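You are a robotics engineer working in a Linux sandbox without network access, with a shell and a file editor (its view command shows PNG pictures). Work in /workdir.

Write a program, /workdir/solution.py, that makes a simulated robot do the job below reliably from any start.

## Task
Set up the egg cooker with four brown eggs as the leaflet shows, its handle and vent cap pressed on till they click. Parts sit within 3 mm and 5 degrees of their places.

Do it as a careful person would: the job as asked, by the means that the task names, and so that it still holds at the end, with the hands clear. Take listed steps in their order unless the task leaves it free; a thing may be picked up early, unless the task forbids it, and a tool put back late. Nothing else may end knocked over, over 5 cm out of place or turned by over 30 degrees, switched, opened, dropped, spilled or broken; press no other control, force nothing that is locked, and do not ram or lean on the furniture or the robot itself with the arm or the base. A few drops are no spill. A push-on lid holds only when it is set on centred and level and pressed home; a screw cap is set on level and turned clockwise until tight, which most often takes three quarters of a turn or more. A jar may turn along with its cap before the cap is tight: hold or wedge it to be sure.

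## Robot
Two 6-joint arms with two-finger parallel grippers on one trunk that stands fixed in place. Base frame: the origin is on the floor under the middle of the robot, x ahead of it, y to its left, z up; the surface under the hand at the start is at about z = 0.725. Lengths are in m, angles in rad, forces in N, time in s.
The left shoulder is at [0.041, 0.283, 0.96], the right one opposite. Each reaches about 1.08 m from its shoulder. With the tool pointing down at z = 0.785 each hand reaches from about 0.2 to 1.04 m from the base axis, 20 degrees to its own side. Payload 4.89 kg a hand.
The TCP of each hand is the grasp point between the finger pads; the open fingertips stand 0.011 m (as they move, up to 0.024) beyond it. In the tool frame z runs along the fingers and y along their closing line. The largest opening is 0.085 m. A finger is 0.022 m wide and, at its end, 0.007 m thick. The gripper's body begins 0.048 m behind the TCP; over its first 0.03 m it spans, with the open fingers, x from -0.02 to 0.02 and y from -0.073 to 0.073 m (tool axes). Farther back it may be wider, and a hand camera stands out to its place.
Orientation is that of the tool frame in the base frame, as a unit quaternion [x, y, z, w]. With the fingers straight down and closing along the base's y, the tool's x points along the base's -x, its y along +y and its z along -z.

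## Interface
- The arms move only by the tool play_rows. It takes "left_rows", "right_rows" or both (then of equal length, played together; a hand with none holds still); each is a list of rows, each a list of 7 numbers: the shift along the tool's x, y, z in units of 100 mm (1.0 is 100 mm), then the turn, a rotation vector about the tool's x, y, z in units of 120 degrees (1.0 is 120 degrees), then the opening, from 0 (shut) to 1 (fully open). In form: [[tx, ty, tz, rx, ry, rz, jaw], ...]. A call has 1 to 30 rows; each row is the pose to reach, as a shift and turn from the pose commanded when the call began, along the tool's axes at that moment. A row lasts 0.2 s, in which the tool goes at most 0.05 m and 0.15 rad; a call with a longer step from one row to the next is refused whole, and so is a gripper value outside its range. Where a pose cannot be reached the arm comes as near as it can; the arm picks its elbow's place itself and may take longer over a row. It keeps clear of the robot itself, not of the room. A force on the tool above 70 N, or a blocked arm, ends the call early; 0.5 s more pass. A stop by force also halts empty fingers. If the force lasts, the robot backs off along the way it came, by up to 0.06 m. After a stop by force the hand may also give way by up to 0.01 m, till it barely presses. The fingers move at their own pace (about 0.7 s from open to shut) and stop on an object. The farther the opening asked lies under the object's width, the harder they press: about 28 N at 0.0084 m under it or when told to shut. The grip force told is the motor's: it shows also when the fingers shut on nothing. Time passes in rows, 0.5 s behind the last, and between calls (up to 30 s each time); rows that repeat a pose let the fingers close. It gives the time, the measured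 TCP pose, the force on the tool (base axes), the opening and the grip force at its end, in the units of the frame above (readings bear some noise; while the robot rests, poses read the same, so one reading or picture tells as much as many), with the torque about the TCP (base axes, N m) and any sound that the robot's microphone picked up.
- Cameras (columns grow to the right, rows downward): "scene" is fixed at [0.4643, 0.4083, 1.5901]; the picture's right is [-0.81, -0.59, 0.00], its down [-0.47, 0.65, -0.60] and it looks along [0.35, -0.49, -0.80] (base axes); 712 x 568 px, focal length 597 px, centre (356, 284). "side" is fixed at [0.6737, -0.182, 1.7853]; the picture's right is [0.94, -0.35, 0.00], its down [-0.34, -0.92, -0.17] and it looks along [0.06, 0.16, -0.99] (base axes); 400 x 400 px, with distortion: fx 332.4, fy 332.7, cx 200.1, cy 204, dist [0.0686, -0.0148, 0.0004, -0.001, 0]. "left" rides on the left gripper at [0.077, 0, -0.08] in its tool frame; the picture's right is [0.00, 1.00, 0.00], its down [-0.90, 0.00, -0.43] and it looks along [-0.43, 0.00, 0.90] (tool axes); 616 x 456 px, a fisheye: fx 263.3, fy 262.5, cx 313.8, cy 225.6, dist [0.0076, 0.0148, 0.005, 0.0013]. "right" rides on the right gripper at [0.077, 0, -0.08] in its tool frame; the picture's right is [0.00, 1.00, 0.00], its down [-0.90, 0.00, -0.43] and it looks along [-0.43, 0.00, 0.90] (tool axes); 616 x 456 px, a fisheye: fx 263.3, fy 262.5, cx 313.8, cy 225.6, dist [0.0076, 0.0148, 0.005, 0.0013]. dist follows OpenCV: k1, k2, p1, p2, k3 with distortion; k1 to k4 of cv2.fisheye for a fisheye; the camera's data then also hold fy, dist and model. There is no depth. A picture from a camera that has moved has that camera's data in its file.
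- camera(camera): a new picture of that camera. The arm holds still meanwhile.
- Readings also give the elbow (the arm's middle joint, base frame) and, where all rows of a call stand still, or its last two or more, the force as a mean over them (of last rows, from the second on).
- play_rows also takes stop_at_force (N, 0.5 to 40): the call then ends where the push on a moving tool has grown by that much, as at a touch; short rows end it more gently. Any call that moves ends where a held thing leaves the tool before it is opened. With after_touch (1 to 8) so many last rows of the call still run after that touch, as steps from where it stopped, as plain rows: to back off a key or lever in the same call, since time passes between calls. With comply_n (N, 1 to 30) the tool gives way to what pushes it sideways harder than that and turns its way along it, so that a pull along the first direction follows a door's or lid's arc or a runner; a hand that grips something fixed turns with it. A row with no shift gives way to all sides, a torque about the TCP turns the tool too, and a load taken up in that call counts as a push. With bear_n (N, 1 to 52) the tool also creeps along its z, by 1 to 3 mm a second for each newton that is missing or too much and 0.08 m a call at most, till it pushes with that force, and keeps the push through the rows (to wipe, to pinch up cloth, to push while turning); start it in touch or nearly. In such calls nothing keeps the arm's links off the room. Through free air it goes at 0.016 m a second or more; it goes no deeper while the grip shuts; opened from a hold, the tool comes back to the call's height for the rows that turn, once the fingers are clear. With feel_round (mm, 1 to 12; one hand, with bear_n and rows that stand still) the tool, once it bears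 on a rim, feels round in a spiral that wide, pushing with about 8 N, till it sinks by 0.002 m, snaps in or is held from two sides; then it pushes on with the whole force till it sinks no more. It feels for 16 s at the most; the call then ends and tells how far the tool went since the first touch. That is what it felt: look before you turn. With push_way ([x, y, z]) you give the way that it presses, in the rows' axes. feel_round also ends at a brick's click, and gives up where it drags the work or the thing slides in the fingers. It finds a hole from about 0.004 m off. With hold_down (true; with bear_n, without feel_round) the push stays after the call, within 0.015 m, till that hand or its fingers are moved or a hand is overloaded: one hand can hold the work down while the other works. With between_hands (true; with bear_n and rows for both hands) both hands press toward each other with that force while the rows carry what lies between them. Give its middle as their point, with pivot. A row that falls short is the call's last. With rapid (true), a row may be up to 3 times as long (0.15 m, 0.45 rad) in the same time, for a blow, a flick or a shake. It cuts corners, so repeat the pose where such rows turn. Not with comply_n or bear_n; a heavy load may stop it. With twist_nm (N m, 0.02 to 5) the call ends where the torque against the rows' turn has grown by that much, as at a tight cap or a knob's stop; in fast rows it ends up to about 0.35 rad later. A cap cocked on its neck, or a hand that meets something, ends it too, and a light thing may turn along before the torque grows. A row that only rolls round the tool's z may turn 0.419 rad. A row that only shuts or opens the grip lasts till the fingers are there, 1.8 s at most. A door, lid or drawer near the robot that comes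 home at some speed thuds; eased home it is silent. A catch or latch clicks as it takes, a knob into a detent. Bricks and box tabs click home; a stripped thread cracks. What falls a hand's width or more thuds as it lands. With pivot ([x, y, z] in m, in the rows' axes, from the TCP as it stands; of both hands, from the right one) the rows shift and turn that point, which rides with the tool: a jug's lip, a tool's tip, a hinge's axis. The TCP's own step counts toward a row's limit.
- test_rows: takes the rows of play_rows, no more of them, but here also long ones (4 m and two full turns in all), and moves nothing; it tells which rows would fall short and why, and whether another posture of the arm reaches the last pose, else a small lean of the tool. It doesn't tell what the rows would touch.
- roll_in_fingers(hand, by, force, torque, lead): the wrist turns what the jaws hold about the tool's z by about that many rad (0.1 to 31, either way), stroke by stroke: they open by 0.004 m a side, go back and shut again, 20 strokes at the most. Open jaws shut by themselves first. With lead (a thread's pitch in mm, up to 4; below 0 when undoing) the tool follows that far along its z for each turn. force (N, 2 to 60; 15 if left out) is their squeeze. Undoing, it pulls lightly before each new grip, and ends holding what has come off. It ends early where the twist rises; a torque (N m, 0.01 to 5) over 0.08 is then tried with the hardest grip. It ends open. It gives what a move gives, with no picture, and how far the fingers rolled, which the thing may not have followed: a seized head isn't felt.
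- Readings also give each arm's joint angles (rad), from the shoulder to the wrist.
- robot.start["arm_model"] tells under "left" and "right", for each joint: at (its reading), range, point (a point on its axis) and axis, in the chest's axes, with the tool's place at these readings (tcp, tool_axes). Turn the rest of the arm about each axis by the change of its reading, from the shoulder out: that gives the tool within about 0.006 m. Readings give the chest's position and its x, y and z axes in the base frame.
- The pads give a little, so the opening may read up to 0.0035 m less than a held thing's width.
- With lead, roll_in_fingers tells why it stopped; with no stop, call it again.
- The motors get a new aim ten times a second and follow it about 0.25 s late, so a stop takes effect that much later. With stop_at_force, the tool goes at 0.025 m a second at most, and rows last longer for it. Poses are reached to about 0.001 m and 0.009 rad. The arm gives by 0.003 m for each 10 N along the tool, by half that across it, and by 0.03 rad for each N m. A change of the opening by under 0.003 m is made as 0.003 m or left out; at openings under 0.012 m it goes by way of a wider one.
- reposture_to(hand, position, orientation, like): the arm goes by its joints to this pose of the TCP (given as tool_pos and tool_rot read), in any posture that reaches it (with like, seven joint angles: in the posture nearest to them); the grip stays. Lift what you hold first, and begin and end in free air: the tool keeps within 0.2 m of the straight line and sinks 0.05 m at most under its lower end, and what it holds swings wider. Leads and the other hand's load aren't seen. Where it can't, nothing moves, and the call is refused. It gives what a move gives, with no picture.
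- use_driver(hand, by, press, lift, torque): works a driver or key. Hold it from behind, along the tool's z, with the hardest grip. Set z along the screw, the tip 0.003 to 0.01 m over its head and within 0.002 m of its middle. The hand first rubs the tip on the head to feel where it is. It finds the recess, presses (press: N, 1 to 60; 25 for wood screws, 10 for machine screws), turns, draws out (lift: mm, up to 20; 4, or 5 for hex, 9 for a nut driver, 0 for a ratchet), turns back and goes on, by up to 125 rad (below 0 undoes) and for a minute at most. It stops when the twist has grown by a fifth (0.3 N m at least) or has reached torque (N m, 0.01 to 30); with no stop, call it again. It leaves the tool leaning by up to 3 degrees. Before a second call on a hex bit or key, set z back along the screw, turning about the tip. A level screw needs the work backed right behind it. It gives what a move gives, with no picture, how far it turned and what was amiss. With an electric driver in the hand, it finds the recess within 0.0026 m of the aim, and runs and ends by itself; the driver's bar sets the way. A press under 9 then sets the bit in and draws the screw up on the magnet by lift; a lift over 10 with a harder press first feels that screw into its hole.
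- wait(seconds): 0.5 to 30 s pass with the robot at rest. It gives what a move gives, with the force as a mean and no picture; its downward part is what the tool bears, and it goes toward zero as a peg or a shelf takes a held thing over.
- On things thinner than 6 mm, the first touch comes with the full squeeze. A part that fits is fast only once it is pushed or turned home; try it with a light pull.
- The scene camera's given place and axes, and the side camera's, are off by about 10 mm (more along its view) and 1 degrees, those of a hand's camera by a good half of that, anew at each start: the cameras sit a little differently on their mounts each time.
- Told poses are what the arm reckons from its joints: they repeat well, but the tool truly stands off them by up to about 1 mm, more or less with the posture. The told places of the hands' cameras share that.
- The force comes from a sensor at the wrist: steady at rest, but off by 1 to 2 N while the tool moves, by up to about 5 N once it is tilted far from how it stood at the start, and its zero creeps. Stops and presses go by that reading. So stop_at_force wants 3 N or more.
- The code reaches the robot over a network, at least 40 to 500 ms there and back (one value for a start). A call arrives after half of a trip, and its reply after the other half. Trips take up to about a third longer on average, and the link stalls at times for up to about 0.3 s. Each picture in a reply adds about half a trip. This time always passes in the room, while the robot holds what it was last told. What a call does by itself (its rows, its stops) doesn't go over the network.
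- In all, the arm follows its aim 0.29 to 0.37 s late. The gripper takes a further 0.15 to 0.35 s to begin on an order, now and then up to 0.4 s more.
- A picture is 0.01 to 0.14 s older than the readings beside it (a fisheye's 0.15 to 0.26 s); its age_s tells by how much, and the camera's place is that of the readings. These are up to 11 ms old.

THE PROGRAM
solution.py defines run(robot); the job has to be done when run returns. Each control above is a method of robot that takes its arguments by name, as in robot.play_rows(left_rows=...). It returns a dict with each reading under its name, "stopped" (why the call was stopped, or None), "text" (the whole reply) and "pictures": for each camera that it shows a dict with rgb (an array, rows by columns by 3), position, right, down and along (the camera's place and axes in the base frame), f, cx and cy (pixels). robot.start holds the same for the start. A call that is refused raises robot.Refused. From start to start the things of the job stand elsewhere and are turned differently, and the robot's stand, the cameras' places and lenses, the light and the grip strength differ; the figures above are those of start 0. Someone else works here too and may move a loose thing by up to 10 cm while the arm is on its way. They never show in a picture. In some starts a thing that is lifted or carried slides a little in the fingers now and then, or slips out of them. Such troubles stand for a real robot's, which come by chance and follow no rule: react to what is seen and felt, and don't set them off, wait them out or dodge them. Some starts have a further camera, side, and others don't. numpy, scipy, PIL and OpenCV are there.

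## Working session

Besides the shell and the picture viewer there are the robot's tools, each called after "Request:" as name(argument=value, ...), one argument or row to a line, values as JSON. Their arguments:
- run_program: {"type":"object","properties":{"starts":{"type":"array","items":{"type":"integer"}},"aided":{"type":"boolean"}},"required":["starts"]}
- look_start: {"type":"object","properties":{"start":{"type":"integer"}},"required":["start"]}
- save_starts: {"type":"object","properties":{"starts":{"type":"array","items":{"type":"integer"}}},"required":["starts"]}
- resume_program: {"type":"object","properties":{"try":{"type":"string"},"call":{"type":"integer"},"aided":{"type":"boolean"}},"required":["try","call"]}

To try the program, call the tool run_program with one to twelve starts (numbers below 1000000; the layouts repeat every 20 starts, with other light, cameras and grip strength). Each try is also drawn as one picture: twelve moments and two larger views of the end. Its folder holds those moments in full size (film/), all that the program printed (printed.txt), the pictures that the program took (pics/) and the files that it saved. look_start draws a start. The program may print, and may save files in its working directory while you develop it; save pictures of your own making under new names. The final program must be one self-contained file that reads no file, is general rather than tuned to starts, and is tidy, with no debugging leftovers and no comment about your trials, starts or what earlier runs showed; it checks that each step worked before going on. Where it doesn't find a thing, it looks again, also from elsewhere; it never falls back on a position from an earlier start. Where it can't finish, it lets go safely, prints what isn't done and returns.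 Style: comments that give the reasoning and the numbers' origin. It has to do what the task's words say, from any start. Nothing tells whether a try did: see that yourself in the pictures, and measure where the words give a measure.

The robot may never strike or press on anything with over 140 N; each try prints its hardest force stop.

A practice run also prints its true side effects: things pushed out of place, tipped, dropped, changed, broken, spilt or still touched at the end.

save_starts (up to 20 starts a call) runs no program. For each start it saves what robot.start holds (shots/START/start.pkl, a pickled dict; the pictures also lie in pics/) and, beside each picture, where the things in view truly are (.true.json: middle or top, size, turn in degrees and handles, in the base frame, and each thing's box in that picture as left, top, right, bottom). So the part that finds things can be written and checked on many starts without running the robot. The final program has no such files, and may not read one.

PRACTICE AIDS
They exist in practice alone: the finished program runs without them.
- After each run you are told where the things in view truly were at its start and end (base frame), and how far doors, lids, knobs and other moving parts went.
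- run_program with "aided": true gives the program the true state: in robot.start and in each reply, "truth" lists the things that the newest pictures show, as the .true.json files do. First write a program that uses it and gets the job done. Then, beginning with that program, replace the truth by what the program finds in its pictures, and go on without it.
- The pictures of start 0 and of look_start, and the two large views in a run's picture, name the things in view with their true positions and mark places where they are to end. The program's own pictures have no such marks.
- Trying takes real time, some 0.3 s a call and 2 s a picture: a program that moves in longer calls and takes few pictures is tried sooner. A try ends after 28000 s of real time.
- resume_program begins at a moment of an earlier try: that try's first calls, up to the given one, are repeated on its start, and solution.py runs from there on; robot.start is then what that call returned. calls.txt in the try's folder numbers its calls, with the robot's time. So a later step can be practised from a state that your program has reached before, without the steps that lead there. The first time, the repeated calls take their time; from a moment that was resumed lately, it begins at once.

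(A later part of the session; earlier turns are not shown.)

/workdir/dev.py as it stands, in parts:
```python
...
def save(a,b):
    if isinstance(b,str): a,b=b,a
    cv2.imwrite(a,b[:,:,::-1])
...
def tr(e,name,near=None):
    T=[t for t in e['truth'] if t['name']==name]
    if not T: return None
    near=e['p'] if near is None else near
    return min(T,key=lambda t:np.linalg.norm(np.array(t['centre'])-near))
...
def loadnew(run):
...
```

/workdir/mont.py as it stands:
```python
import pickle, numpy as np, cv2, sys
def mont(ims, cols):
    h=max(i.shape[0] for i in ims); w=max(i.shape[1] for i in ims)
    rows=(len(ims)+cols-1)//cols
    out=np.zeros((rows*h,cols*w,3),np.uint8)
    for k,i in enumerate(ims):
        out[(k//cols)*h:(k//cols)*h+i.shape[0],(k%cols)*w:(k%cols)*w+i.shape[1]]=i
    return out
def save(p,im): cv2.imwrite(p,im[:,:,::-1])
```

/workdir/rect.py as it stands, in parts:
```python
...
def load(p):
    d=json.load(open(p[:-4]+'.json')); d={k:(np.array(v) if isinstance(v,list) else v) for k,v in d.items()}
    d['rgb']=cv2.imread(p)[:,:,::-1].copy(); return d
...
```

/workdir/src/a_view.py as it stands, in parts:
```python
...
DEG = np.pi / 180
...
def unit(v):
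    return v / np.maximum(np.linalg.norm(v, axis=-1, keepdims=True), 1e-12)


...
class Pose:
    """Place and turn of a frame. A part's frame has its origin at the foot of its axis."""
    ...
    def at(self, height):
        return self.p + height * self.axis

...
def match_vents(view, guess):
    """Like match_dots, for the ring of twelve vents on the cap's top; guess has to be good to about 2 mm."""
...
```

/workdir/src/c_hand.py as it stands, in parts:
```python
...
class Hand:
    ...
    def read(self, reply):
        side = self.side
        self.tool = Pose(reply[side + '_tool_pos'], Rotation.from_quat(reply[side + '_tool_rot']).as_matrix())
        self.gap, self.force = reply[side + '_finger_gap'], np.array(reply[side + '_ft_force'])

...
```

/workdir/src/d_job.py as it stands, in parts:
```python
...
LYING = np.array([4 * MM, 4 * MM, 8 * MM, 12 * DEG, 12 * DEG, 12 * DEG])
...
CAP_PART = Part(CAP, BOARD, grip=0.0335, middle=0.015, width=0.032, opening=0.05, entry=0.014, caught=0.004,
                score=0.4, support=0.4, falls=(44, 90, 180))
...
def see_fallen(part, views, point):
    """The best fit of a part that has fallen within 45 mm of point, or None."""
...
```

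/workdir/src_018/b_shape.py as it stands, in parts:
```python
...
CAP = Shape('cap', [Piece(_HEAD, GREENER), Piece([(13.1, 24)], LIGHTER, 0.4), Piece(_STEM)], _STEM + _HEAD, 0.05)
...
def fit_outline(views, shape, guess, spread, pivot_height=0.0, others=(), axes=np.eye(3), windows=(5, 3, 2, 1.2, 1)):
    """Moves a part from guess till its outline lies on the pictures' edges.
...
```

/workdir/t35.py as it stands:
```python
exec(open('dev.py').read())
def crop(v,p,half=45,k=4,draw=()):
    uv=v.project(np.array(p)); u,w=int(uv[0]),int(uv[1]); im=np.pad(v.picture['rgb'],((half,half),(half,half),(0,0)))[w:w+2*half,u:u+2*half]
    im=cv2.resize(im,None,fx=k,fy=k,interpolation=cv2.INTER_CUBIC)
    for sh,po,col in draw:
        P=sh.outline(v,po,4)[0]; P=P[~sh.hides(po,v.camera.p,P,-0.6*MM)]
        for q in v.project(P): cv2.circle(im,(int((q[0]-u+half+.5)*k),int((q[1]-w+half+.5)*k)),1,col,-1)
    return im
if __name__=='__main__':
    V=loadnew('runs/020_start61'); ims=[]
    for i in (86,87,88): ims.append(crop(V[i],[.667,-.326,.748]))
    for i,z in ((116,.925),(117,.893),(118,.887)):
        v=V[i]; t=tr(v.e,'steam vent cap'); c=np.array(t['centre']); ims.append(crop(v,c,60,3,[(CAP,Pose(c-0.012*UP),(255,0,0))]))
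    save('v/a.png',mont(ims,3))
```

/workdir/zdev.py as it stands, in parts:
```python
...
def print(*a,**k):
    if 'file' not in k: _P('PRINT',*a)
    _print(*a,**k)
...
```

```bash
cd /workdir && cat > t40.py <<'EOF'
exec(open('t35.py').read().split("if __name__")[0])
ims=[]
for run,ids in (('022_start6',(122,123,124)),('022_start7',(126,127,128))):
    V=loadnew('runs/'+run)
    for i in ids:
        v=V[i]; t=tr(v.e,'steam vent cap'); ims.append(crop(v,np.array(t['centre']),42,4))
save('v/a.png',mont(ims,3))
EOF
python3 t40.py
```

```text
(no output)
```

View /workdir/v/a.png

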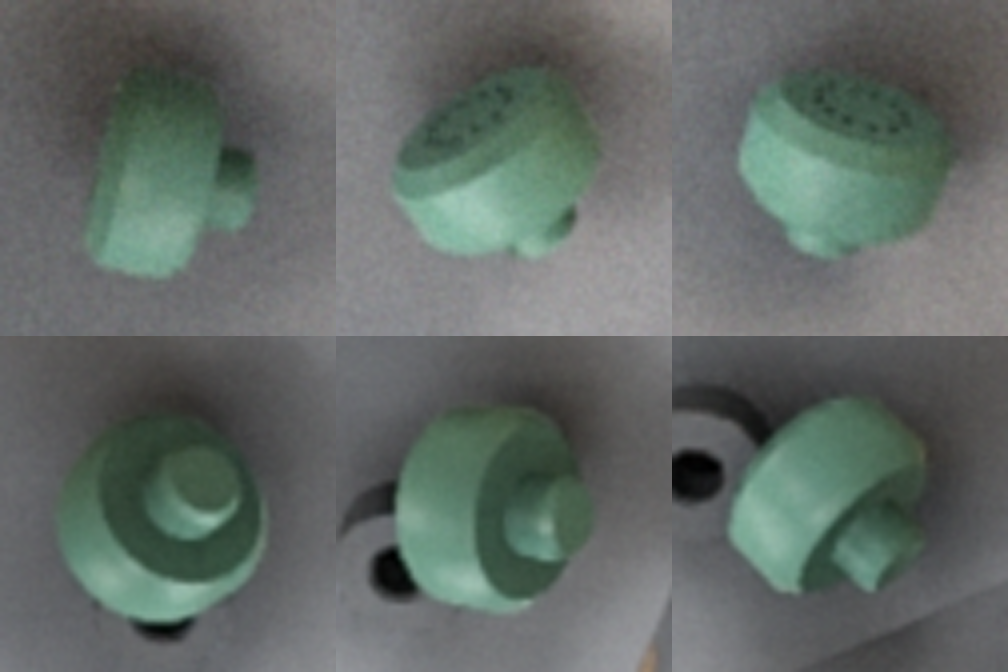

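```bash
cd /workdir && cat > t41.py <<'EOF'
exec(open('dev.py').read())
cases=[]
for run in sorted(glob.glob('runs/01[78]*')+glob.glob('runs/02[0-2]*')):
    last=None
    for m in re.finditer(r'FALLEN (cap) \[(\d+), (\d+), (\d+)\] sup',open(run+'/trace.txt').read()):
        ids=[int(m.group(k)) for k in (2,3,4)]; L=pickle.load(open(run+'/log.pkl','rb')); t=tr(L[ids[1]],'steam vent cap')
        if not t or np.hypot(*(np.array(t['centre'])-L[ids[1]]['p'])[:2])>0.06 or (last and np.linalg.norm(np.array(t['centre'])-last)<0.003): continue
        last=np.array(t['centre']); cases.append((run,ids,t))
def mirrored(pose,h): return pose@Pose([0,0,2*h],np.diag([1.,-1,-1]))
out=[]
for run,ids,t in cases:
    V=loadnew(run); views=[V[i] for i in ids]; part=CAP_PART
    f=see_fallen(part,views,np.array(t['centre']))
    if f is None: print(run,ids,None); continue
    g=fit_outline(views,CAP,mirrored(f.pose,0.0165),LYING,part.middle,windows=(6,4,2,1.2,1))
    d=lambda f:f"{f.support:.2f}/{f.closeness:.2f} t{f.pose.tilt/DEG:.0f} e{np.linalg.norm(f.pose.at(.012)-t['centre'])*1e3:.1f} v"+''.join(f"{unit(v.camera.p-f.pose.at(.024))@f.pose.axis:+.1f}{'Y' if match_vents(v,f.pose) else 'n'} " for v in views)
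    print(run[5:],t['tilt'],'|',d(f),'|',d(g)); out.append((run,ids,t,f.pose.p,f.pose.R))
pickle.dump(out,open('capcases.pkl','wb'))
EOF
python3 t41.py
```

```text
Traceback (most recent call last):
  File "/workdir/t41.py", line 7, in <module>
    if not t or np.hypot(*(np.array(t['centre'])-L[ids[1]]['p'])[:2])>0.06 or (last and np.linalg.norm(np.array(t['centre'])-last)<0.003): continue
                                                                               ^^^^
ValueError: The truth value of an array with more than one element is ambiguous. Use a.any() or a.all()
```

```bash
cd /workdir && sed -i 's/(last and np/(last is not None and np/' t41.py && python3 t41.py
```

```text
018_start1 180 | 0.79/0.59 t178 e0.3 v-0.9n -0.9n -0.9n  | 0.83/0.60 t2 e7.3 v+0.9n +0.9n +0.8n 
018_start1 90 | 0.70/0.54 t94 e1.3 v-0.4n -0.6n -0.4n  | 0.67/0.49 t89 e7.6 v+0.3n +0.5n +0.3n 
018_start1 44 | 0.78/0.56 t44 e1.0 v+0.7Y +0.4n +0.2n  | 0.71/0.53 t135 e8.4 v-0.7n -0.5n -0.3n 
018_start2 90 | 0.74/0.55 t94 e1.5 v-0.3n -0.5n -0.5n  | 0.62/0.47 t87 e7.7 v+0.2n +0.4n +0.4n 
018_start2 44 | 0.86/0.71 t45 e1.3 v+0.9Y +0.9Y +0.8Y  | 0.78/0.63 t134 e7.6 v-0.9n -0.9n -0.8n 
018_start2 45 | 0.87/0.69 t45 e1.5 v+0.9Y +0.9Y +0.8Y  | 0.77/0.62 t135 e7.9 v-0.9n -1.0n -0.9n 
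018_start3 90 | 0.66/0.53 t90 e1.2 v+0.2n -0.2n -0.5n  | 0.63/0.50 t89 e8.2 v-0.3n +0.1n +0.4n 
018_start3 45 | 0.85/0.67 t45 e1.1 v+0.7Y +0.4n +0.3n  | 0.76/0.56 t136 e8.0 v-0.7n -0.5n -0.4n 
020_start61 0 | 0.81/0.64 t176 e7.4 v-0.9n -0.9n -0.9n  | 0.85/0.70 t0 e0.6 v+0.9Y +0.9Y +0.9Y 
020_start61 90 | 0.76/0.58 t90 e0.4 v-0.2n +0.2n +0.4n  | 0.62/0.45 t90 e9.1 v+0.1n -0.3n -0.5n 
020_start61 90 | 0.73/0.57 t90 e0.8 v-0.2n +0.2n +0.4n  | 0.62/0.44 t91 e8.7 v+0.1n -0.3n -0.5n 
020_start61 90 | 0.75/0.59 t90 e0.4 v-0.2n +0.2n +0.4n  | 0.58/0.42 t90 e9.8 v+0.1n -0.3n -0.5n 
020_start65 90 | 0.73/0.55 t89 e0.7 v+0.3n +0.4n +0.2n  | 0.66/0.45 t93 e8.6 v-0.5n -0.5n -0.3n 
020_start65 90 | 0.75/0.57 t90 e0.6 v+0.3n +0.4n +0.2n  | 0.69/0.49 t94 e8.4 v-0.5n -0.5n -0.3n 
020_start65 90 | 0.74/0.52 t90 e0.8 v+0.3n +0.4n +0.2n  | 0.65/0.45 t92 e8.3 v-0.5n -0.5n -0.3n 
021_start5 180 | 0.85/0.67 t179 e1.2 v-0.9n -0.9n -0.9n  | 0.86/0.69 t3 e7.9 v+0.9n +0.9n +0.9n 
021_start5 90 | 0.68/0.50 t92 e1.0 v+0.0n -0.3n -0.5n  | 0.72/0.53 t89 e7.6 v-0.2n +0.2n +0.4n 
022_start6 90 | 0.72/0.51 t93 e7.5 v-0.2n -0.5n -0.5n  | 0.67/0.46 t89 e1.4 v+0.0n +0.3n +0.4n 
022_start7 127 | 0.75/0.54 t53 e7.2 v+0.9n +0.6n +0.3n  | 0.78/0.57 t127 e0.9 v-0.9n -0.7n -0.4n 
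022_start8 44 | 0.86/0.72 t44 e0.9 v+0.5n +0.7n +0.9Y  | 0.82/0.62 t134 e8.3 v-0.6n -0.8n -0.9n 
```

```bash
cd /workdir; ls; wc -l src/*.py; cat mk.sh; cat src/a_view.py
```

```text
ba.py
cal1.py
cal2.py
capcases.pkl
dev.py
e1.py
e10.py
e11.py
e2.py
e3.py
e4.py
e5.py
e6.py
e7.py
e8.py
e9.py
ed.py
eggerr.py
ex1.py
ex2.py
ex3.py
ex4.py
ex5.py
exhead.py
kin.py
lib0.py
mk.sh
mont.py
moves.py
o1.txt
o2.txt
pics
pp.sh
rackoff.py
rect.py
rep.sh
rr.sh
runs
rz.py
shapes.py
shots
show.py
slides.py
slips.py
solution.py
src
src_016
src_018
start0
t1.py
t10.py
t11.py
t12.py
t13.py
t14.py
t15.py
t16.py
t17.py
t18.py
t19.py
t2.py
t20.py
t21.py
t22.py
t23.py
t24.py
t25.py
t26.py
t27.py
t28.py
t29.py
t3.py
t30.py
t31.py
t32.py
t33.py
t34.py
t35.py
t36.py
t37.py
t38.py
t39.py
t4.py
t40.py
t41.py
t5.py
t6.py
t7.py
t8.py
t9.py
touches.py
v
vw.py
yaws.py
zdev.py
zdrop.py
zinj.py
zleaf.py
  300 src/a_view.py
  237 src/b_shape.py
  163 src/c_hand.py
  820 src/d_job.py
 1520 total
#!/bin/bash
cat src/[a-e]_*.py $@ > solution.py && python3 -c "import ast;ast.parse(open('solution.py').read())" && wc -l solution.py
from contextlib import suppress
from dataclasses import dataclass, replace
from functools import partial
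from itertools import product

import cv2
import numpy as np
from scipy import ndimage
from scipy.optimize import least_squares
from scipy.spatial.transform import Rotation

MM = 1e-3
DEG = np.pi / 180
UP = np.array([0.0, 0.0, 1.0])


# ---------------------------------------------------------------- geometry

def unit(v):
    return v / np.maximum(np.linalg.norm(v, axis=-1, keepdims=True), 1e-12)


def turn(rotvec):
    return Rotation.from_rotvec(rotvec).as_matrix()


def heading(azimuth):
    return np.array([np.cos(azimuth), np.sin(azimuth), 0.0])


def wrap(angle, period=2 * np.pi):
    return (angle + period / 2) % period - period / 2


def swing(a, b):
    """The shortest turn that takes direction a to direction b."""
    normal = np.cross(a, b)
    return turn(unit(normal) * np.arctan2(np.linalg.norm(normal), a @ b))


def bearing(v):
    return float(np.arctan2(v[1], v[0]))


def apart(p, q):
    """Distance of two points as seen from above."""
    return float(np.hypot(p[0] - q[0], p[1] - q[1]))


class Pose:
    """Place and turn of a frame. A part's frame has its origin at the foot of its axis."""

    def __init__(self, p, R=np.eye(3)):
        self.p, self.R = np.array(p, float), np.array(R, float)

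    def __call__(self, points):
        return np.asarray(points) @ self.R.T + self.p

    def __matmul__(self, other):
        return Pose(self(other.p), self.R @ other.R)

    def inverse(self):
        return Pose(-self.p @ self.R, self.R.T)

    def at(self, height):
        return self.p + height * self.axis

    def shifted(self, shift):
        return Pose(self.p + shift, self.R)

    def moved(self, step, pivot):
        """Shifted by step[:3] and turned by the rotation vector step[3:] about pivot."""
        R = turn(step[3:])
        return Pose(pivot + R @ (self.p - pivot) + step[:3], R @ self.R)

    @property
    def axis(self):
        return self.R[:, 2]

    @property
    def tilt(self):
        return float(np.arccos(np.clip(self.R[2, 2], -1, 1)))

    @property
    def yaw(self):
        return bearing(self.R[:, 0])


# ---------------------------------------------------------------- pictures

def camera_axes(picture):
    """The camera's told axes as the columns of a proper rotation."""
    told = np.array([picture['right'], picture['down'], picture['along']], float)
    return Rotation.from_matrix(told.T).as_matrix()


def finger_reach(gap):
    """How far the fingertips stand beyond the TCP at an opening (measured by touching the table)."""
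    return np.interp(gap / MM, [0, 17, 32, 43, 52, 65, 85], [24, 24, 23.3, 22, 20.7, 17.7, 11]) * MM


def sample(image, uv):
    """Bilinear lookup of an image at an array of pixel places."""
    flat = uv.reshape(-1, 2).astype(np.float32)
    width = 4096  # cv2.remap takes no more than 32767 rows or columns
    grid = np.zeros((-(-len(flat) // width) * width, 2), np.float32)
    grid[:len(flat)] = flat
    out = cv2.remap(image, grid.reshape(-1, width, 2), None, cv2.INTER_LINEAR, borderMode=cv2.BORDER_REPLICATE)
    return out.reshape(len(grid), -1)[:len(flat)].reshape(uv.shape[:-1] + image.shape[2:])


class View:
    """A picture of a hand's fisheye camera, with the pose and opening that the tool had."""

    def __init__(self, picture, tool, mount, gap, calibrated=True):
        self.picture, self.tool, self.gap, self.calibrated = picture, tool, gap, calibrated
        self.camera = tool @ mount
        # In logarithms a step across an edge hardly depends on exposure or colour cast;
        # the 16 keeps the grain of dark places from blowing up.
        self.log = np.log(cv2.GaussianBlur(picture['rgb'].astype(np.float32), (0, 0), 0.6) + 16)

    def project(self, points, camera=None):
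        camera, pic = camera or self.camera, self.picture
        q = (points - camera.p) @ camera.R
        radius = np.maximum(np.hypot(q[..., 0], q[..., 1]), 1e-12)
        angle = np.arctan2(radius, q[..., 2])
        k, a2 = pic['dist'], angle * angle
        scale = angle * (1 + a2 * (k[0] + a2 * (k[1] + a2 * (k[2] + a2 * k[3])))) / radius
        return np.stack([pic['cx'] + pic['f'] * q[..., 0] * scale, pic['cy'] + pic['fy'] * q[..., 1] * scale], -1)

    def in_frame(self, uv):
        """True where a pixel lies inside the picture and inside the fisheye's image circle."""
        rows, columns = self.log.shape[:2]
        off_centre = np.hypot(uv[..., 0] - self.picture['cx'], uv[..., 1] - self.picture['cy'])
        return (uv[..., 1] > 4) & (uv[..., 1] < rows - 5) & (off_centre < columns / 2 - 14)

    def behind_gripper(self, points):
        """True where the line of sight to a point passes through the fingers or the gripper's body."""
        to_tool = self.tool.inverse()
        eye = to_tool(self.camera.p)
        ray = to_tool(points) - eye
        ray = np.where(np.abs(ray) < 1e-9, 1e-9, ray)
        half, tip = self.gap / 2, finger_reach(self.gap)
        # Boxes round pad, finger and body: sizes from the task's text, with 1 to 2 mm to spare.
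        boxes = [((-0.0125, half - 0.001, tip - 0.045), (0.0125, half + 0.012, tip + 0.001)),
                 ((-0.020, half - 0.003, tip - 0.075), (0.020, half + 0.022, tip - 0.030)),
                 ((-0.022, half, tip - 0.090), (0.022, 0.075, tip - 0.050)),
                 ((-0.022, 0.0, -0.15), (0.022, 0.075, -0.046))]
        hidden = np.zeros(ray.shape[:-1], bool)
        for low, high in boxes:
            for mirror in (np.array([1, 1, 1]), np.array([1, -1, 1])):
                a, b = (low * mirror - eye) / ray, (high * mirror - eye) / ray
                enter, leave = np.minimum(a, b).max(-1), np.maximum(a, b).min(-1)
                hidden |= (enter < leave) & (enter < 1) & (leave > 0)
        return hidden

    def sees(self, points):
        return self.in_frame(self.project(points)) & ~self.behind_gripper(points)

    def clear_map(self, every):
        """1 at every so-manieth pixel that shows the room rather than the gripper or the black border."""
        pic = self.picture
        v, u = np.mgrid[:self.log.shape[0]:every, :self.log.shape[1]:every]
        x, y = (u - pic['cx']) / pic['f'], (v - pic['cy']) / pic['fy']
        angle = np.hypot(x, y)  # near enough for a mask: the distortion is under 3 %
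        rays = np.stack([x * np.sinc(angle / np.pi), y * np.sinc(angle / np.pi), np.cos(angle)], -1)
        return cv2.erode(self.sees(self.camera(rays)).astype(np.float32), np.ones((3, 3)))


# ---------------------------------------------------------------- dots

# The rack's plate has four rows of dark steam holes, the cap's top a ring of twelve; measured in pictures.
DOT_HEIGHT = 4.3 * MM
DOTS = np.array([r * MM * heading(k * np.pi / 2) + DOT_HEIGHT * UP for k in range(4) for r in (20, 44, 54, 64)])
VENT_RING, VENT_HEIGHT = 7 * MM, 24.4 * MM


def greenness(log):
    return log[..., 1] - 0.8 * log[..., 0] - 0.2 * log[..., 2]


def dark_spots(view, plane, half, radius, on_green):
    """Round dark spots of that radius within a square of a plane, as complex numbers in that plane."""
    pitch = radius / 4.4
    ticks = np.arange(-half, half, pitch)
    grid = plane(np.stack([*np.meshgrid(ticks, ticks), np.zeros((len(ticks),) * 2)], -1))
    flat = sample(view.log, view.project(grid))
    green = np.ascontiguousarray(flat[..., 1])
    # Difference of Gaussians matched to the spots' radius of 4.4 cells.
    dark = cv2.GaussianBlur(green, (0, 0), 4.5) - cv2.GaussianBlur(green, (0, 0), 2.5)
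    peaks = (dark == ndimage.maximum_filter(dark, 9)) & (dark > 0.035)
    if on_green:
        peaks &= cv2.GaussianBlur(greenness(flat), (0, 0), 7) > 0.03  # the rack reads 0.1 to 0.25, wood about -0.15
    peaks[:2] = peaks[-2:] = peaks[:, :2] = peaks[:, -2:] = False
    spots = []
    for row, column in zip(*np.nonzero(peaks)):
        d = dark[row - 2:row + 3:2, column - 2:column + 3:2].astype(float)
        mixed = (d[0, 0] + d[2, 2] - d[0, 2] - d[2, 0]) / 4
        curve = np.array([[d[1, 0] + d[1, 2] - 2 * d[1, 1], mixed], [mixed, d[0, 1] + d[2, 1] - 2 * d[1, 1]]])
        sharp, blunt = np.linalg.eigvalsh(curve)
        if blunt < sharp / 2.2 < 0 and view.sees(grid[row, column]):
            dx, dy = -np.linalg.solve(curve, [d[1, 2] - d[1, 0], d[2, 1] - d[0, 1]]) * pitch
            spots.append(complex(ticks[column] + dx, ticks[row] + dy))
    return np.array(spots)


def match_dots(view, guess, reach, least):
    """Finds the rack's dots with its middle within reach of guess.

    Gives the rack's rough pose, the matched model dots and their pixels, or None if under `least` match.
    """
    plane = Pose(guess.at(DOT_HEIGHT), guess.R)
    spots = dark_spots(view, plane, reach + 0.075, 2.2 * MM, on_green=True)
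    if len(spots) < least:
        return None
    model = DOTS[:, 0] + 1j * DOTS[:, 1]
    # Trial placings spot = a * dot + b: the guess itself, and any two spots taken as neighbours in a row.
    trials = [(1 + 0j, 0j)]
    for s in spots:
        for t in spots:
            for inner, outer in ((44, 64), (44, 54), (54, 64), (20, 44)):
                a = (t - s) / ((outer - inner) * MM)
                if 0.86 < abs(a) < 1.16:
                    a *= 1j ** -round(np.angle(a) / (np.pi / 2))
                    trials.append((a, s - (t - s) * inner / (outer - inner)))
    best = None
    for a, b in trials:
        for tolerance in (4 * MM, 3 * MM, 2 * MM):
            distance = np.abs((a * model + b)[:, None] - spots)
            hit = distance.min(1) < tolerance
            found = spots[distance.argmin(1)[hit]]
            if hit.sum() < 3:
                break
            a, b = np.polyfit(model[hit], found, 1)
        else:
            score = hit.sum() - np.abs(a * model[hit] + b - found).mean() / MM
            if hit.sum() >= least and abs(b) < reach and 0.86 < abs(a) < 1.16 and (best is None or score > best[0]):
                best = score, a, b, hit, found
    if best is None:
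        return None
    _, a, b, hit, found = best
    pixels = view.project(plane(np.stack([found.real, found.imag, 0 * found.real], -1)))
    return guess @ Pose([b.real, b.imag, 0], turn(UP * np.angle(a))), DOTS[hit], pixels


def match_vents(view, guess):
    """Like match_dots, for the ring of twelve vents on the cap's top; guess has to be good to about 2 mm."""
    plane = Pose(guess.at(VENT_HEIGHT), guess.R)
    spots = dark_spots(view, plane, 2 * VENT_RING, 0.9 * MM, on_green=False)  # in bright light the top comes out white
    middle = 0j
    for tolerance in (3 * MM, 1.2 * MM):
        spots = spots[np.abs(np.abs(spots - middle) - VENT_RING) < tolerance]
        if len(spots) < 8:
            return None
        circle = np.linalg.lstsq(np.c_[2 * spots.real, 2 * spots.imag, np.ones(len(spots))], np.abs(spots) ** 2, rcond=None)
        middle = complex(*circle[0][:2])
    phase = np.angle(np.sum((spots - middle) ** 12)) / 12
    angles = np.round((np.angle(spots - middle) - phase) / (np.pi / 6)) * np.pi / 6 + phase
    vents = np.array([VENT_RING * heading(angle) + VENT_HEIGHT * UP for angle in angles])
    pixels = view.project(plane(np.stack([spots.real, spots.imag, 0 * spots.real], -1)))
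    return guess @ Pose([middle.real, middle.imag, 0]), vents, pixels


def fit_dots(view, match, spread):
    """A part's pose from matched dots; spread holds the prior's six deviations (shifts, then turns)."""
    if match is None:
        return None
    rough, dots, pixels = match
    pivot = rough.at(dots[0, 2])

    def misfit(x):
        pose = rough.moved(x * spread, pivot)
        return np.r_[(view.project(pose(dots)) - pixels).ravel() / 0.25, x]  # 0.25 px: noise of a dot's middle

    x = least_squares(misfit, np.zeros(6), loss='soft_l1').x
    return rough.moved(x * spread, pivot) if np.median(np.abs(misfit(x)[:-6])) < 3 else None


def calibrate(views, mount, rack):
    """The camera's true mount, from views of the resting rack that were taken with different turns of the hand.

    Turning the hand about its axis doesn't tell the camera's height; that follows from the rack's known height.
    Gives the mount and the rack's pose, or None if the views don't agree (as when the rack was moved meanwhile).
    """
    matches = [match_dots(view, rack, 0.04, 8) for view in views]
    if any(match is None for match in matches):
        return None
    spread = np.r_[[6 * MM] * 3, [0.7 * DEG] * 3, 0.05, 0.05, 0.2 * MM, 0.1 * DEG, 0.1 * DEG, 0.3]

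    def unpack(x):
        return mount.moved((x * spread)[:6], mount.p), rack.moved((x * spread)[6:], rack.p)

    def misfit(x):
        trial_mount, trial_rack = unpack(x)
        errors = [view.project(trial_rack(dots), view.tool @ trial_mount) - pixels
                  for view, (_, dots, pixels) in zip(views, matches)]
        return np.r_[np.concatenate(errors).ravel() / 0.3, x]

    x = least_squares(misfit, np.zeros(12), loss='soft_l1').x
    return unpack(x) if np.percentile(np.abs(misfit(x)[:-12]), 80) < 4 else None
```

```bash
cd /workdir; cat src/b_shape.py
```

```text
# ---------------------------------------------------------------- outlines of round parts

# Weights on the step of log(R, G, B) from just outside an outline to just inside it.
LIGHTER, DARKER = np.full(3, 1 / 3), np.full(3, -1 / 3)
GREENER, BROWNER = np.array([-1.6, 2.0, -0.4]), np.array([1.5, -1.0, -0.5])


class Piece:
    """A convex piece of a round part, from its profile: (radius, height) in mm. One pair makes a circle."""

    def __init__(self, profile, tints=(), weight=1.0):
        self.profile = np.array(profile, float) * MM
        self.tints, self.weight = np.reshape(tints, (-1, 3)), weight
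        angles = np.arange(96) * 2 * np.pi / 96
        self.surface = np.concatenate([np.c_[r * np.cos(angles), r * np.sin(angles), np.full(96, z)]
                                       for r, z in self.profile])

    def outline(self, eye, spacing):
        """Points, `spacing` rad apart as seen from eye, on the piece's outline, and its direction there."""
        ahead = unit(self.surface.mean(0) - eye)
        across = unit(np.cross(ahead, np.eye(3)[np.argmin(np.abs(ahead))]))
        q = (self.surface - eye) @ np.array([across, np.cross(ahead, across), ahead]).T
        flat = (q[:, :2] / np.maximum(q[:, 2:], 1e-3)).astype(np.float32)
        hull = cv2.convexHull(flat, returnPoints=False)[:, 0]
        ring = self.surface[np.r_[hull, hull[0]]]
        length = np.r_[0, np.cumsum(np.linalg.norm(np.diff(unit(ring - eye), axis=0), axis=1))]
        count = int(np.clip(length[-1] / spacing, 12, 240))

        def along(offset):
            s = (np.arange(count) + offset) % count * length[-1] / count
            return np.stack([np.interp(s, length, ring[:, k]) for k in range(3)], -1)

        points = along(0)
        ray, chord = unit(points - eye), unit(along(0.3) - eye) - unit(along(-0.3) - eye)
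        return points, unit(np.cross(chord, ray))


class Shape:
    """A round part: the pieces whose outlines show, and the solid (radius, height in mm) that hides things."""

    def __init__(self, name, pieces, solid, faint, opaque=True):
        self.name, self.pieces, self.opaque = name, pieces, opaque
        self.faint = faint  # a step in log colour that counts as half an edge
        solid = np.array(solid, float) * MM
        self.height, self.radius = solid[:, 1].max(), solid[:, 0].max()
        self.levels = np.linspace(solid[0, 1], self.height, 1 + int(self.height / MM))
        self.radii = np.interp(self.levels, solid[:, 1], solid[:, 0])

    def hides(self, pose, eye, points, margin):
        """True where the line of sight passes through the part, taken as a stack of discs grown by margin."""
        to_part = pose.inverse()
        eye = to_part(eye)
        ray = to_part(points) - eye
        share = (self.levels - eye[2]) / np.where(np.abs(ray[:, 2:]) < 1e-9, 1e-9, ray[:, 2:])
        radius = np.hypot(eye[0] + share * ray[:, :1], eye[1] + share * ray[:, 1:2])
        return ((radius < self.radii + margin) & (share > 0) & (share < 0.99)).any(1)

    def distance(self, pose, points):
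        """How far each point is from the part."""
        q = pose.inverse()(points)
        outside = np.maximum(np.hypot(q[:, :1], q[:, 1:2]) - self.radii, 0)
        return np.hypot(outside, q[:, 2:] - self.levels).min(1)

    def extent(self, pose, direction):
        """How far each disc of the stack reaches along a direction, counted from the base frame's origin."""
        along = pose.axis @ direction
        return pose.p @ direction + self.levels * along + self.radii * np.sqrt(max(1 - along ** 2, 0))

    def outline(self, view, pose, spacing):
        """The outline that view would show: points, outward directions, and each point's piece."""
        eye = pose.inverse()(view.camera.p)
        parts = [piece.outline(eye, spacing / view.picture['f']) for piece in self.pieces]
        points = pose(np.concatenate([part[0] for part in parts]))
        outward = np.concatenate([part[1] for part in parts]) @ pose.R.T
        index = np.concatenate([np.full(len(part[0]), k) for k, part in enumerate(parts)])
        return points, outward, index

    def contrast(self, step, index, plain):
        """How much a step in log colour (inside less outside) looks like this part's edge.

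        A step of the wrong tint counts `plain` times its size, as the background can be anything.
        """
        size = np.linalg.norm(step, axis=-1) / np.sqrt(3)
        for k, piece in enumerate(self.pieces):
            if len(piece.tints):
                mine = index == k
                size[mine] = np.maximum((step[mine] @ piece.tints.T).max(-1), plain * size[mine])
        return size


# The profiles were fitted to calibrated pictures of the parts; the overall sizes agree to about 0.2 mm.
_WALL = [(81.7, 9), (85.4, 50), (85.4, 61), (84.6, 64)]
BASE = Shape('base', [Piece(_WALL, LIGHTER), Piece([(55.7, 40.2)])], _WALL, 0.08, opaque=False)
BASE_RIM = Shape('base', [Piece(_WALL, LIGHTER)], _WALL, 0.08, opaque=False)  # the rack covers the heating plate

_ALONG = -np.cos(np.linspace(0.04, np.pi - 0.04, 40))  # from the pointed end (-1) to the blunt end (1)
_SHELL = np.c_[np.sqrt(1 - _ALONG ** 2) * np.polyval([-1.85, -0.3, 2.66, 21.21], _ALONG), 28.58 * (1 + _ALONG)]
EGG = Shape('egg', [Piece(_SHELL, BROWNER)], _SHELL, 0.06)

_PIN = [(3, 0), (4.2, 1.5), (4.2, 10.4)]
_COLLAR = [(6.9, 10.5), (6.9, 12), (4.45, 18.3)]
_KNOB = [(4.5, 51.3), (9.46, 55.1), (9.46, 65.5), (7.6, 68)]
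_CREAM = (BROWNER, LIGHTER)  # in the shade it is only browner than the board; against wood it is only lighter
HANDLE = Shape('handle', [Piece(_PIN, _CREAM, 0.6), Piece(_COLLAR, _CREAM), Piece([(4.45, 12), (4.45, 56)], _CREAM),
                          Piece(_KNOB, _CREAM), Piece([(7.6, 68)], LIGHTER)], _PIN + _COLLAR + _KNOB, 0.04)

# The lid is clear, so both faces of its 2 mm wall make an edge.
_DOME = [(79.8, 0), (79.1, 45), (78.2, 52), (77, 58), (74.6, 64.6), (71.2, 70.5), (67.1, 75.5), (60.2, 81.8),
         (52, 86.5), (42, 89.4), (30, 90.6)]
_INSIDE = [(77.8, 0), (77.1, 45), (76.2, 51.7), (75.1, 57.5), (72.8, 63.8), (69.6, 69.4), (65.7, 74.1), (59, 80.2),
           (51.2, 84.7), (41.6, 87.4), (29.8, 88.6)]
_NECK = [(12.5, 90.7), (12.5, 105.6)]
LID = Shape('lid', [Piece(_DOME), Piece(_INSIDE, (), 0.6), Piece(_NECK, (), 2), Piece([(8.1, 105.6)], DARKER, 2)],
            _DOME + _NECK, 0.03, opaque=False)

_STEM, _HEAD = [(5.5, 0), (5.5, 9.9)], [(16, 10.3), (16, 20.8), (13.1, 24)]
CAP = Shape('cap', [Piece(_HEAD, GREENER), Piece([(13.1, 24)], LIGHTER, 0.4), Piece(_STEM)], _STEM + _HEAD, 0.05)

# The rack is found by its dots; its outline serves to spot it from afar and to tell what it hides.
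RACK = Shape('rack', [Piece([(72, 0), (72, 4)], GREENER)], [(72, 0), (72, 4), (67, 4.1), (67, 24)], 0.08, opaque=False)
# One of the rack's cups, placed by the foot of the egg in it: it hides the egg's lower end.
CUP = Shape('cup', [], [(12.5, -1.4), (21.5, 18.6)], 0)


@dataclass
class Fit:
    """A part's pose, and how well the pictures bear it out."""
    pose: Pose
    seen: float = 0.0  # the share of its outline that is in sight
    support: float = 0.0  # the share of that which lies within 1 px of an edge
    closeness: float = 0.0  # the like, but graded by the miss: it tells which of two postures fits better


def edge_normals(view, points, outward):
    uv = view.project(points)
    along = view.project(points + 1e-4 * np.cross(outward, unit(points - view.camera.p))) - uv
    normal = unit(along[..., ::-1] * [1, -1])
    return uv, normal * np.sign(np.sum(normal * (view.project(points + 1e-4 * outward) - uv), -1, keepdims=True))


def find_edges(view, shape, pose, window, others):
    """For each visible point of the outline, the best edge across it within about `window` pixels."""
    points, outward, index = shape.outline(view, pose, 3)
    eye = view.camera.p
    keep = view.sees(points + 0.5 * MM * outward)
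    if shape.opaque:
        keep &= ~shape.hides(pose, eye, points, -0.6 * MM)
    for other, other_pose in others:
        keep &= ~other.hides(other_pose, eye, points, 1.5 * MM)
    points, outward, index, seen = points[keep], outward[keep], index[keep], keep.mean()
    if len(points) < 8:
        return None
    uv, normal = edge_normals(view, points, outward)
    offsets = np.arange(-np.ceil(2 * window) - 2, np.ceil(2 * window) + 2.1, 0.5)
    line = uv[:, None] + offsets[:, None] * normal[:, None]
    sideways = (normal[:, ::-1] * [1, -1])[:, None]
    colour = np.mean([np.exp(sample(view.log, line + k * sideways)) for k in (-1.5, 0, 1.5)], 0)
    offsets, inside, outside = offsets[2:-2], colour[:, :-4], colour[:, 4:]
    strength = shape.contrast(np.log(inside / outside), index, 0.25)
    # An edge is placed where the colour itself changes fastest: its logarithm would lean to the dark side.
    slope = np.linalg.norm(inside - outside, axis=-1)
    crest = (slope[:, 1:-1] >= slope[:, :-2]) & (slope[:, 1:-1] > slope[:, 2:])
    merit = (strength / (strength + shape.faint))[:, 1:-1] * crest
    best = np.argmax(merit * np.exp(-0.5 * (offsets[1:-1] / window) ** 2), 1)
    rows = np.arange(len(best))
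    a, b, c = (slope[rows, best + k] for k in range(3))
    miss = offsets[best + 1] + 0.25 * np.clip((c - a) / np.maximum(2 * b - a - c, 1e-6), -1, 1)
    slopes = np.stack([np.sum((view.project(points + 1e-4 * e) - uv) * normal, -1) for e in np.eye(3)], -1) / 1e-4
    return points, slopes, miss, merit[rows, best], index, seen


def fit_outline(views, shape, guess, spread, pivot_height=0.0, others=(), axes=np.eye(3), windows=(5, 3, 2, 1.2, 1)):
    """Moves a part from guess till its outline lies on the pictures' edges.

    spread holds the prior's deviations: three shifts and three turns along `axes`, about the point at
    pivot_height. `others` are (shape, pose) pairs that may hide the part.
    """
    pivot, x = guess.at(pivot_height), np.zeros(6)
    basis = np.kron(np.eye(2), axes) * spread
    weights = np.array([piece.weight for piece in shape.pieces])
    for window in np.repeat(windows, 2):
        step = basis @ x
        found = [find_edges(view, shape, guess.moved(step, pivot), window, others) for view in views]
        found = [edges for edges in found if edges is not None]
        if not found:
            return Fit(guess)
        points, slopes, miss, merit, index = (np.concatenate([edges[k] for edges in found]) for k in range(5))
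        J = np.c_[slopes, np.cross(points - pivot - step[:3], slopes)] @ basis
        dx = np.zeros(6)
        for _ in range(5):
            # Neighbouring points err together, so each counts as if it were good to 1 px only.
            w = weights[index] * merit ** 2 / (1 + ((miss - J @ dx) / (0.5 * window)) ** 2) ** 2
            dx = np.linalg.solve(J.T @ (w[:, None] * J) + np.eye(6), J.T @ (w * miss) - x)
        x = x + dx
    on_edge, miss = np.clip(2 * merit, 0, 1), np.abs(miss - J @ dx)
    return Fit(guess.moved(basis @ x, pivot), np.mean([edges[5] for edges in found]),
               np.average(on_edge * (miss < 1), weights=weights[index]),
               np.average(on_edge / (1 + (miss / 0.5) ** 2), weights=weights[index]))


def scan(view, shape, guess, half, count):
    """The `count` likeliest places of a part within half (x, y) of guess, at its height and turn; best first."""
    soft = cv2.GaussianBlur(view.log, (0, 0), 1.2)
    # Scaled to the step that an edge of that blur makes, from outside to inside along +u and +v.
    across, down = (cv2.Sobel(soft, -1, *order, scale=-0.4) for order in ((1, 0), (0, 1)))
    weights = np.array([piece.weight for piece in shape.pieces])
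    clear = view.clear_map(4)
    # The outline changes little within a block, so it is worked out once for each.
    pitch, cells = 2 * MM, 15
    ticks = (np.arange(cells) - cells // 2) * pitch
    shifts = np.stack([*np.meshgrid(ticks, ticks, indexing='ij'), np.zeros((cells, cells))], -1)
    blocks = [np.arange(-n, n + 1) * cells * pitch for n in np.ceil(np.array(half) / (cells * pitch) - 0.5)]
    score = np.zeros((len(blocks[0]), cells, len(blocks[1]), cells))
    for i, x in enumerate(blocks[0]):
        for j, y in enumerate(blocks[1]):
            pose = guess.shifted([x, y, 0])
            if not view.in_frame(view.project(pose.at(shape.height / 2))):
                continue
            points, outward, index = shape.outline(view, pose, 3 if shape.radius < 0.03 else 7)
            if shape.opaque:
                keep = ~shape.hides(pose, view.camera.p, points, -0.6 * MM)
                points, outward, index = points[keep], outward[keep], index[keep]
            normal = edge_normals(view, points, outward)[1][:, None, None]
            uv = view.project(points[:, None, None] + shifts)
            du, dv = sample(across, uv), sample(down, uv)
            right_way = shape.contrast(du * normal[..., :1] + dv * normal[..., 1:], index, 0.1)
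            crosswise = shape.contrast(dv * normal[..., :1] - du * normal[..., 1:], index, 0.1)
            # Grain and print have edges every way; only those that run along the outline count.
            merit = (right_way - crosswise) / (right_way + crosswise + shape.faint)
            score[i, :, j] = np.average(merit * sample(clear, uv / 4), 0, weights[index])
    score = score.reshape(len(blocks[0]) * cells, -1)
    rows, columns = np.nonzero(score == ndimage.maximum_filter(score, 9))
    order = np.argsort(-score[rows, columns])[:count]
    corner = np.array([blocks[0][0], blocks[1][0], 0]) + shifts[0, 0]
    return [(guess.shifted(corner + np.array([rows[k], columns[k], 0]) * pitch), score[rows[k], columns[k]]) for k in order]
```

```bash
cd /workdir; cat src/c_hand.py
```

```text
# ---------------------------------------------------------------- hands

class Setback(Exception):
    """An attempt went wrong. The step starts again by looking at how things stand."""


class Unfinished(Exception):
    """The job can't be taken further."""


def pointing_down(yaw=0.0, lean=0.0):
    """Tool turn with the fingers down; the camera is on the side opposite `yaw`, and lean swings the fingers that way."""
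    return turn(UP * yaw) @ turn([0, -lean, 0]) @ np.diag([-1.0, 1, -1])


def tool_yaw(R):
    return wrap(bearing(R[:, 1]) - np.pi / 2)


def hand_spheres(tool, opening):
    """Middles and radii of spheres that enclose fingers, gripper, camera and wrist."""
    half, tip = opening / 2 / MM, finger_reach(opening) / MM
    spheres = [(0, side * y, z, r) for side in (1, -1) for y, z, r in
               ((half + 3, tip - 9, 10), (half + 6, tip - 28, 13), (half + 19, tip - 48, 15), (45, -66, 26))]
    spheres = np.array(spheres + [(77, 0, -80, 22), (0, 0, -85, 42), (0, 0, -145, 50), (0, 0, -215, 75)]) * MM
    return tool(spheres[:, :3]), spheres[:, 3]


@dataclass
class Load:
    """What a hand holds."""
    part: 'Part'
    held: Pose  # in the tool frame
    gap: float
    home: Pose  # where it was taken from

    @property
    def lean(self):
        """The lean that the hand needs to stand the part upright; pi if the fingers hold it by its ends."""
        x, y, z = self.held.axis
        return float(np.arctan2(-x, -z)) if abs(y) < 0.4 else np.pi


class Hand:
    """One arm with its gripper and camera, commanded in poses of the base frame."""

    FULL_OPENING = 85 * MM

    def __init__(self, robot, side):
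        self.robot, self.side = robot, side
        self.read(robot.start)
        self.aim, self.opening, self.load = self.tool, self.FULL_OPENING, None
        picture = robot.start['pictures'][side]
        self.told_mount = self.mount = self.tool.inverse() @ Pose(picture['position'], camera_axes(picture))
        self.calibrated = self.clicked = False
        chest = Pose(robot.start['chest position'], np.array(robot.start['chest axes']).T)
        self.shoulder = chest(robot.start['arm_model'][side]['point'][0])

    def read(self, reply):
        side = self.side
        self.tool = Pose(reply[side + '_tool_pos'], Rotation.from_quat(reply[side + '_tool_rot']).as_matrix())
        self.gap, self.force = reply[side + '_finger_gap'], np.array(reply[side + '_ft_force'])

    def call(self, control, **arguments):
        """One call of the robot. A click may come with any reply, so each is listened to."""
        try:
            reply = control(**arguments)
        except self.robot.Refused as refusal:
            raise Setback(f'the robot refused a call ({refusal})') from refusal
        heard = ' '.join(line for line in reply['text'].splitlines() if line.startswith('heard'))
        self.clicked = (self.clicked or 'snap' in heard or 'click' in heard) and 'pop' not in heard
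        return reply

    @property
    def yaw(self):
        return tool_yaw(self.aim.R)

    @property
    def carried(self):
        """The held part's pose in the base frame."""
        return self.tool @ self.load.held

    def within_reach(self, point, radius=0.87):
        """The point, drawn in towards the shoulder if need be. Fingers down, the arm reaches 0.885 m at z = 0.97."""
        shrink = min(1.0, radius / apart(point, self.shoulder))
        return np.r_[self.shoulder[:2] + (np.array(point[:2]) - self.shoulder[:2]) * shrink, point[2]]

    def rows_to(self, goal, step):
        """Rows along the straight way from the commanded pose to goal, within the limits of 50 mm and 0.15 rad."""
        way = self.aim.inverse() @ goal
        twist = Rotation.from_matrix(way.R).as_rotvec()
        count = int(np.ceil(max(1e-6, np.linalg.norm(way.p) / step, np.linalg.norm(twist) / 0.14)))
        whole = np.r_[way.p / 0.1, twist / (120 * DEG)]
        return [[*map(float, whole * k / count), min(self.opening / self.FULL_OPENING, 1.0)] for k in range(1, count + 1)]

    def halfway(self, goal):
        """The wrist can't turn through the back, so a big turn goes by way of this upright pose."""
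        return Pose(self.aim.p, pointing_down((self.yaw + tool_yaw(goal.R)) / 2))

    def can_reach(self, *goals):
        rows = [self.rows_to(goal, 4.0)[-1] for goal in (self.halfway(goals[0]), *goals)]
        return 'every row is in reach' in self.call(self.robot.test_rows, **{self.side + '_rows': rows})['text']

    def play(self, rows, **options):
        """Plays rows and keeps track of the commanded pose. True if the call was stopped early."""
        reply = self.call(self.robot.play_rows, **{self.side + '_rows': rows}, **options)
        self.read(reply)
        last = np.array(rows[-1])
        self.aim = self.aim @ Pose(last[:3] * 0.1, turn(last[3:6] * 120 * DEG))
        stopped = bool(reply['stopped'])
        # After a stop, a press or a pose out of reach, the robot goes on from where it is. Otherwise the
        # reading is the commanded pose give or take 0.5 mm, and taking in a third of the difference ends any drift.
        error = np.r_[self.tool.p - self.aim.p, Rotation.from_matrix(self.tool.R @ self.aim.R.T).as_rotvec()]
        lost_track = stopped or 'bear_n' in options or np.linalg.norm(error[:3]) > 3 * MM
        self.aim = self.aim.moved(error * (1 if lost_track else 1 / 3), self.aim.p)
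        if self.load and ('left the tool' in reply['text'] or self.gap < self.load.gap - 2.8 * MM):
            name, self.load = self.load.part.name, None
            raise Setback(f'the {name} slipped out of the fingers')
        return stopped

    def move(self, point=None, R=None, opening=None, step=0.04, guard=None):
        """Goes straight to a pose and lets the arm settle. With a guard (N), True if a touch ended the move."""
        goal = Pose(self.aim.p if point is None else point, self.aim.R if R is None else R)
        if abs(tool_yaw(goal.R) - self.yaw) > 2:
            self.move(R=self.halfway(goal).R)
        self.opening = self.opening if opening is None else opening
        options = {'stop_at_force': guard} if guard else {}
        while True:
            rows = self.rows_to(goal, step)
            # One more row at the goal: the arm lags by 0.37 s, and a picture may be 0.26 s old.
            if self.play((rows + rows[-1:])[:30], **options):
                if guard:
                    return True
                raise Setback('the hand met something on its way')
            if len(rows) < 30:
                return False

    def rise(self, height, **options):
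        if height > self.aim.p[2] + MM:
            self.move([*self.aim.p[:2], height], **options)

    def press(self, force):
        """Bears straight down with a force, then rests where the tool got to."""
        self.play(self.rows_to(self.aim, 1.0) * 5, bear_n=force, push_way=[*map(float, -UP @ self.aim.R)])
        # The commanded pose is left half a millimetre too deep for each newton of the push.
        rest, self.aim = self.aim, self.aim.shifted(-0.5 * MM * force * UP)
        self.move(rest.p)

    def set_fingers(self, opening):
        self.opening = opening
        self.play(self.rows_to(self.aim, 1.0))

    def let_go(self, opening):
        self.load = None
        self.set_fingers(opening)

    def look(self):
        picture = self.call(self.robot.camera, camera=self.side)['pictures'][self.side]
        # The camera's axes are told with one more digit than the tool's quaternion.
        tool = Pose(self.tool.p, camera_axes(picture) @ self.told_mount.R.T)
        return View(picture, tool, self.mount, self.gap, self.calibrated)
```

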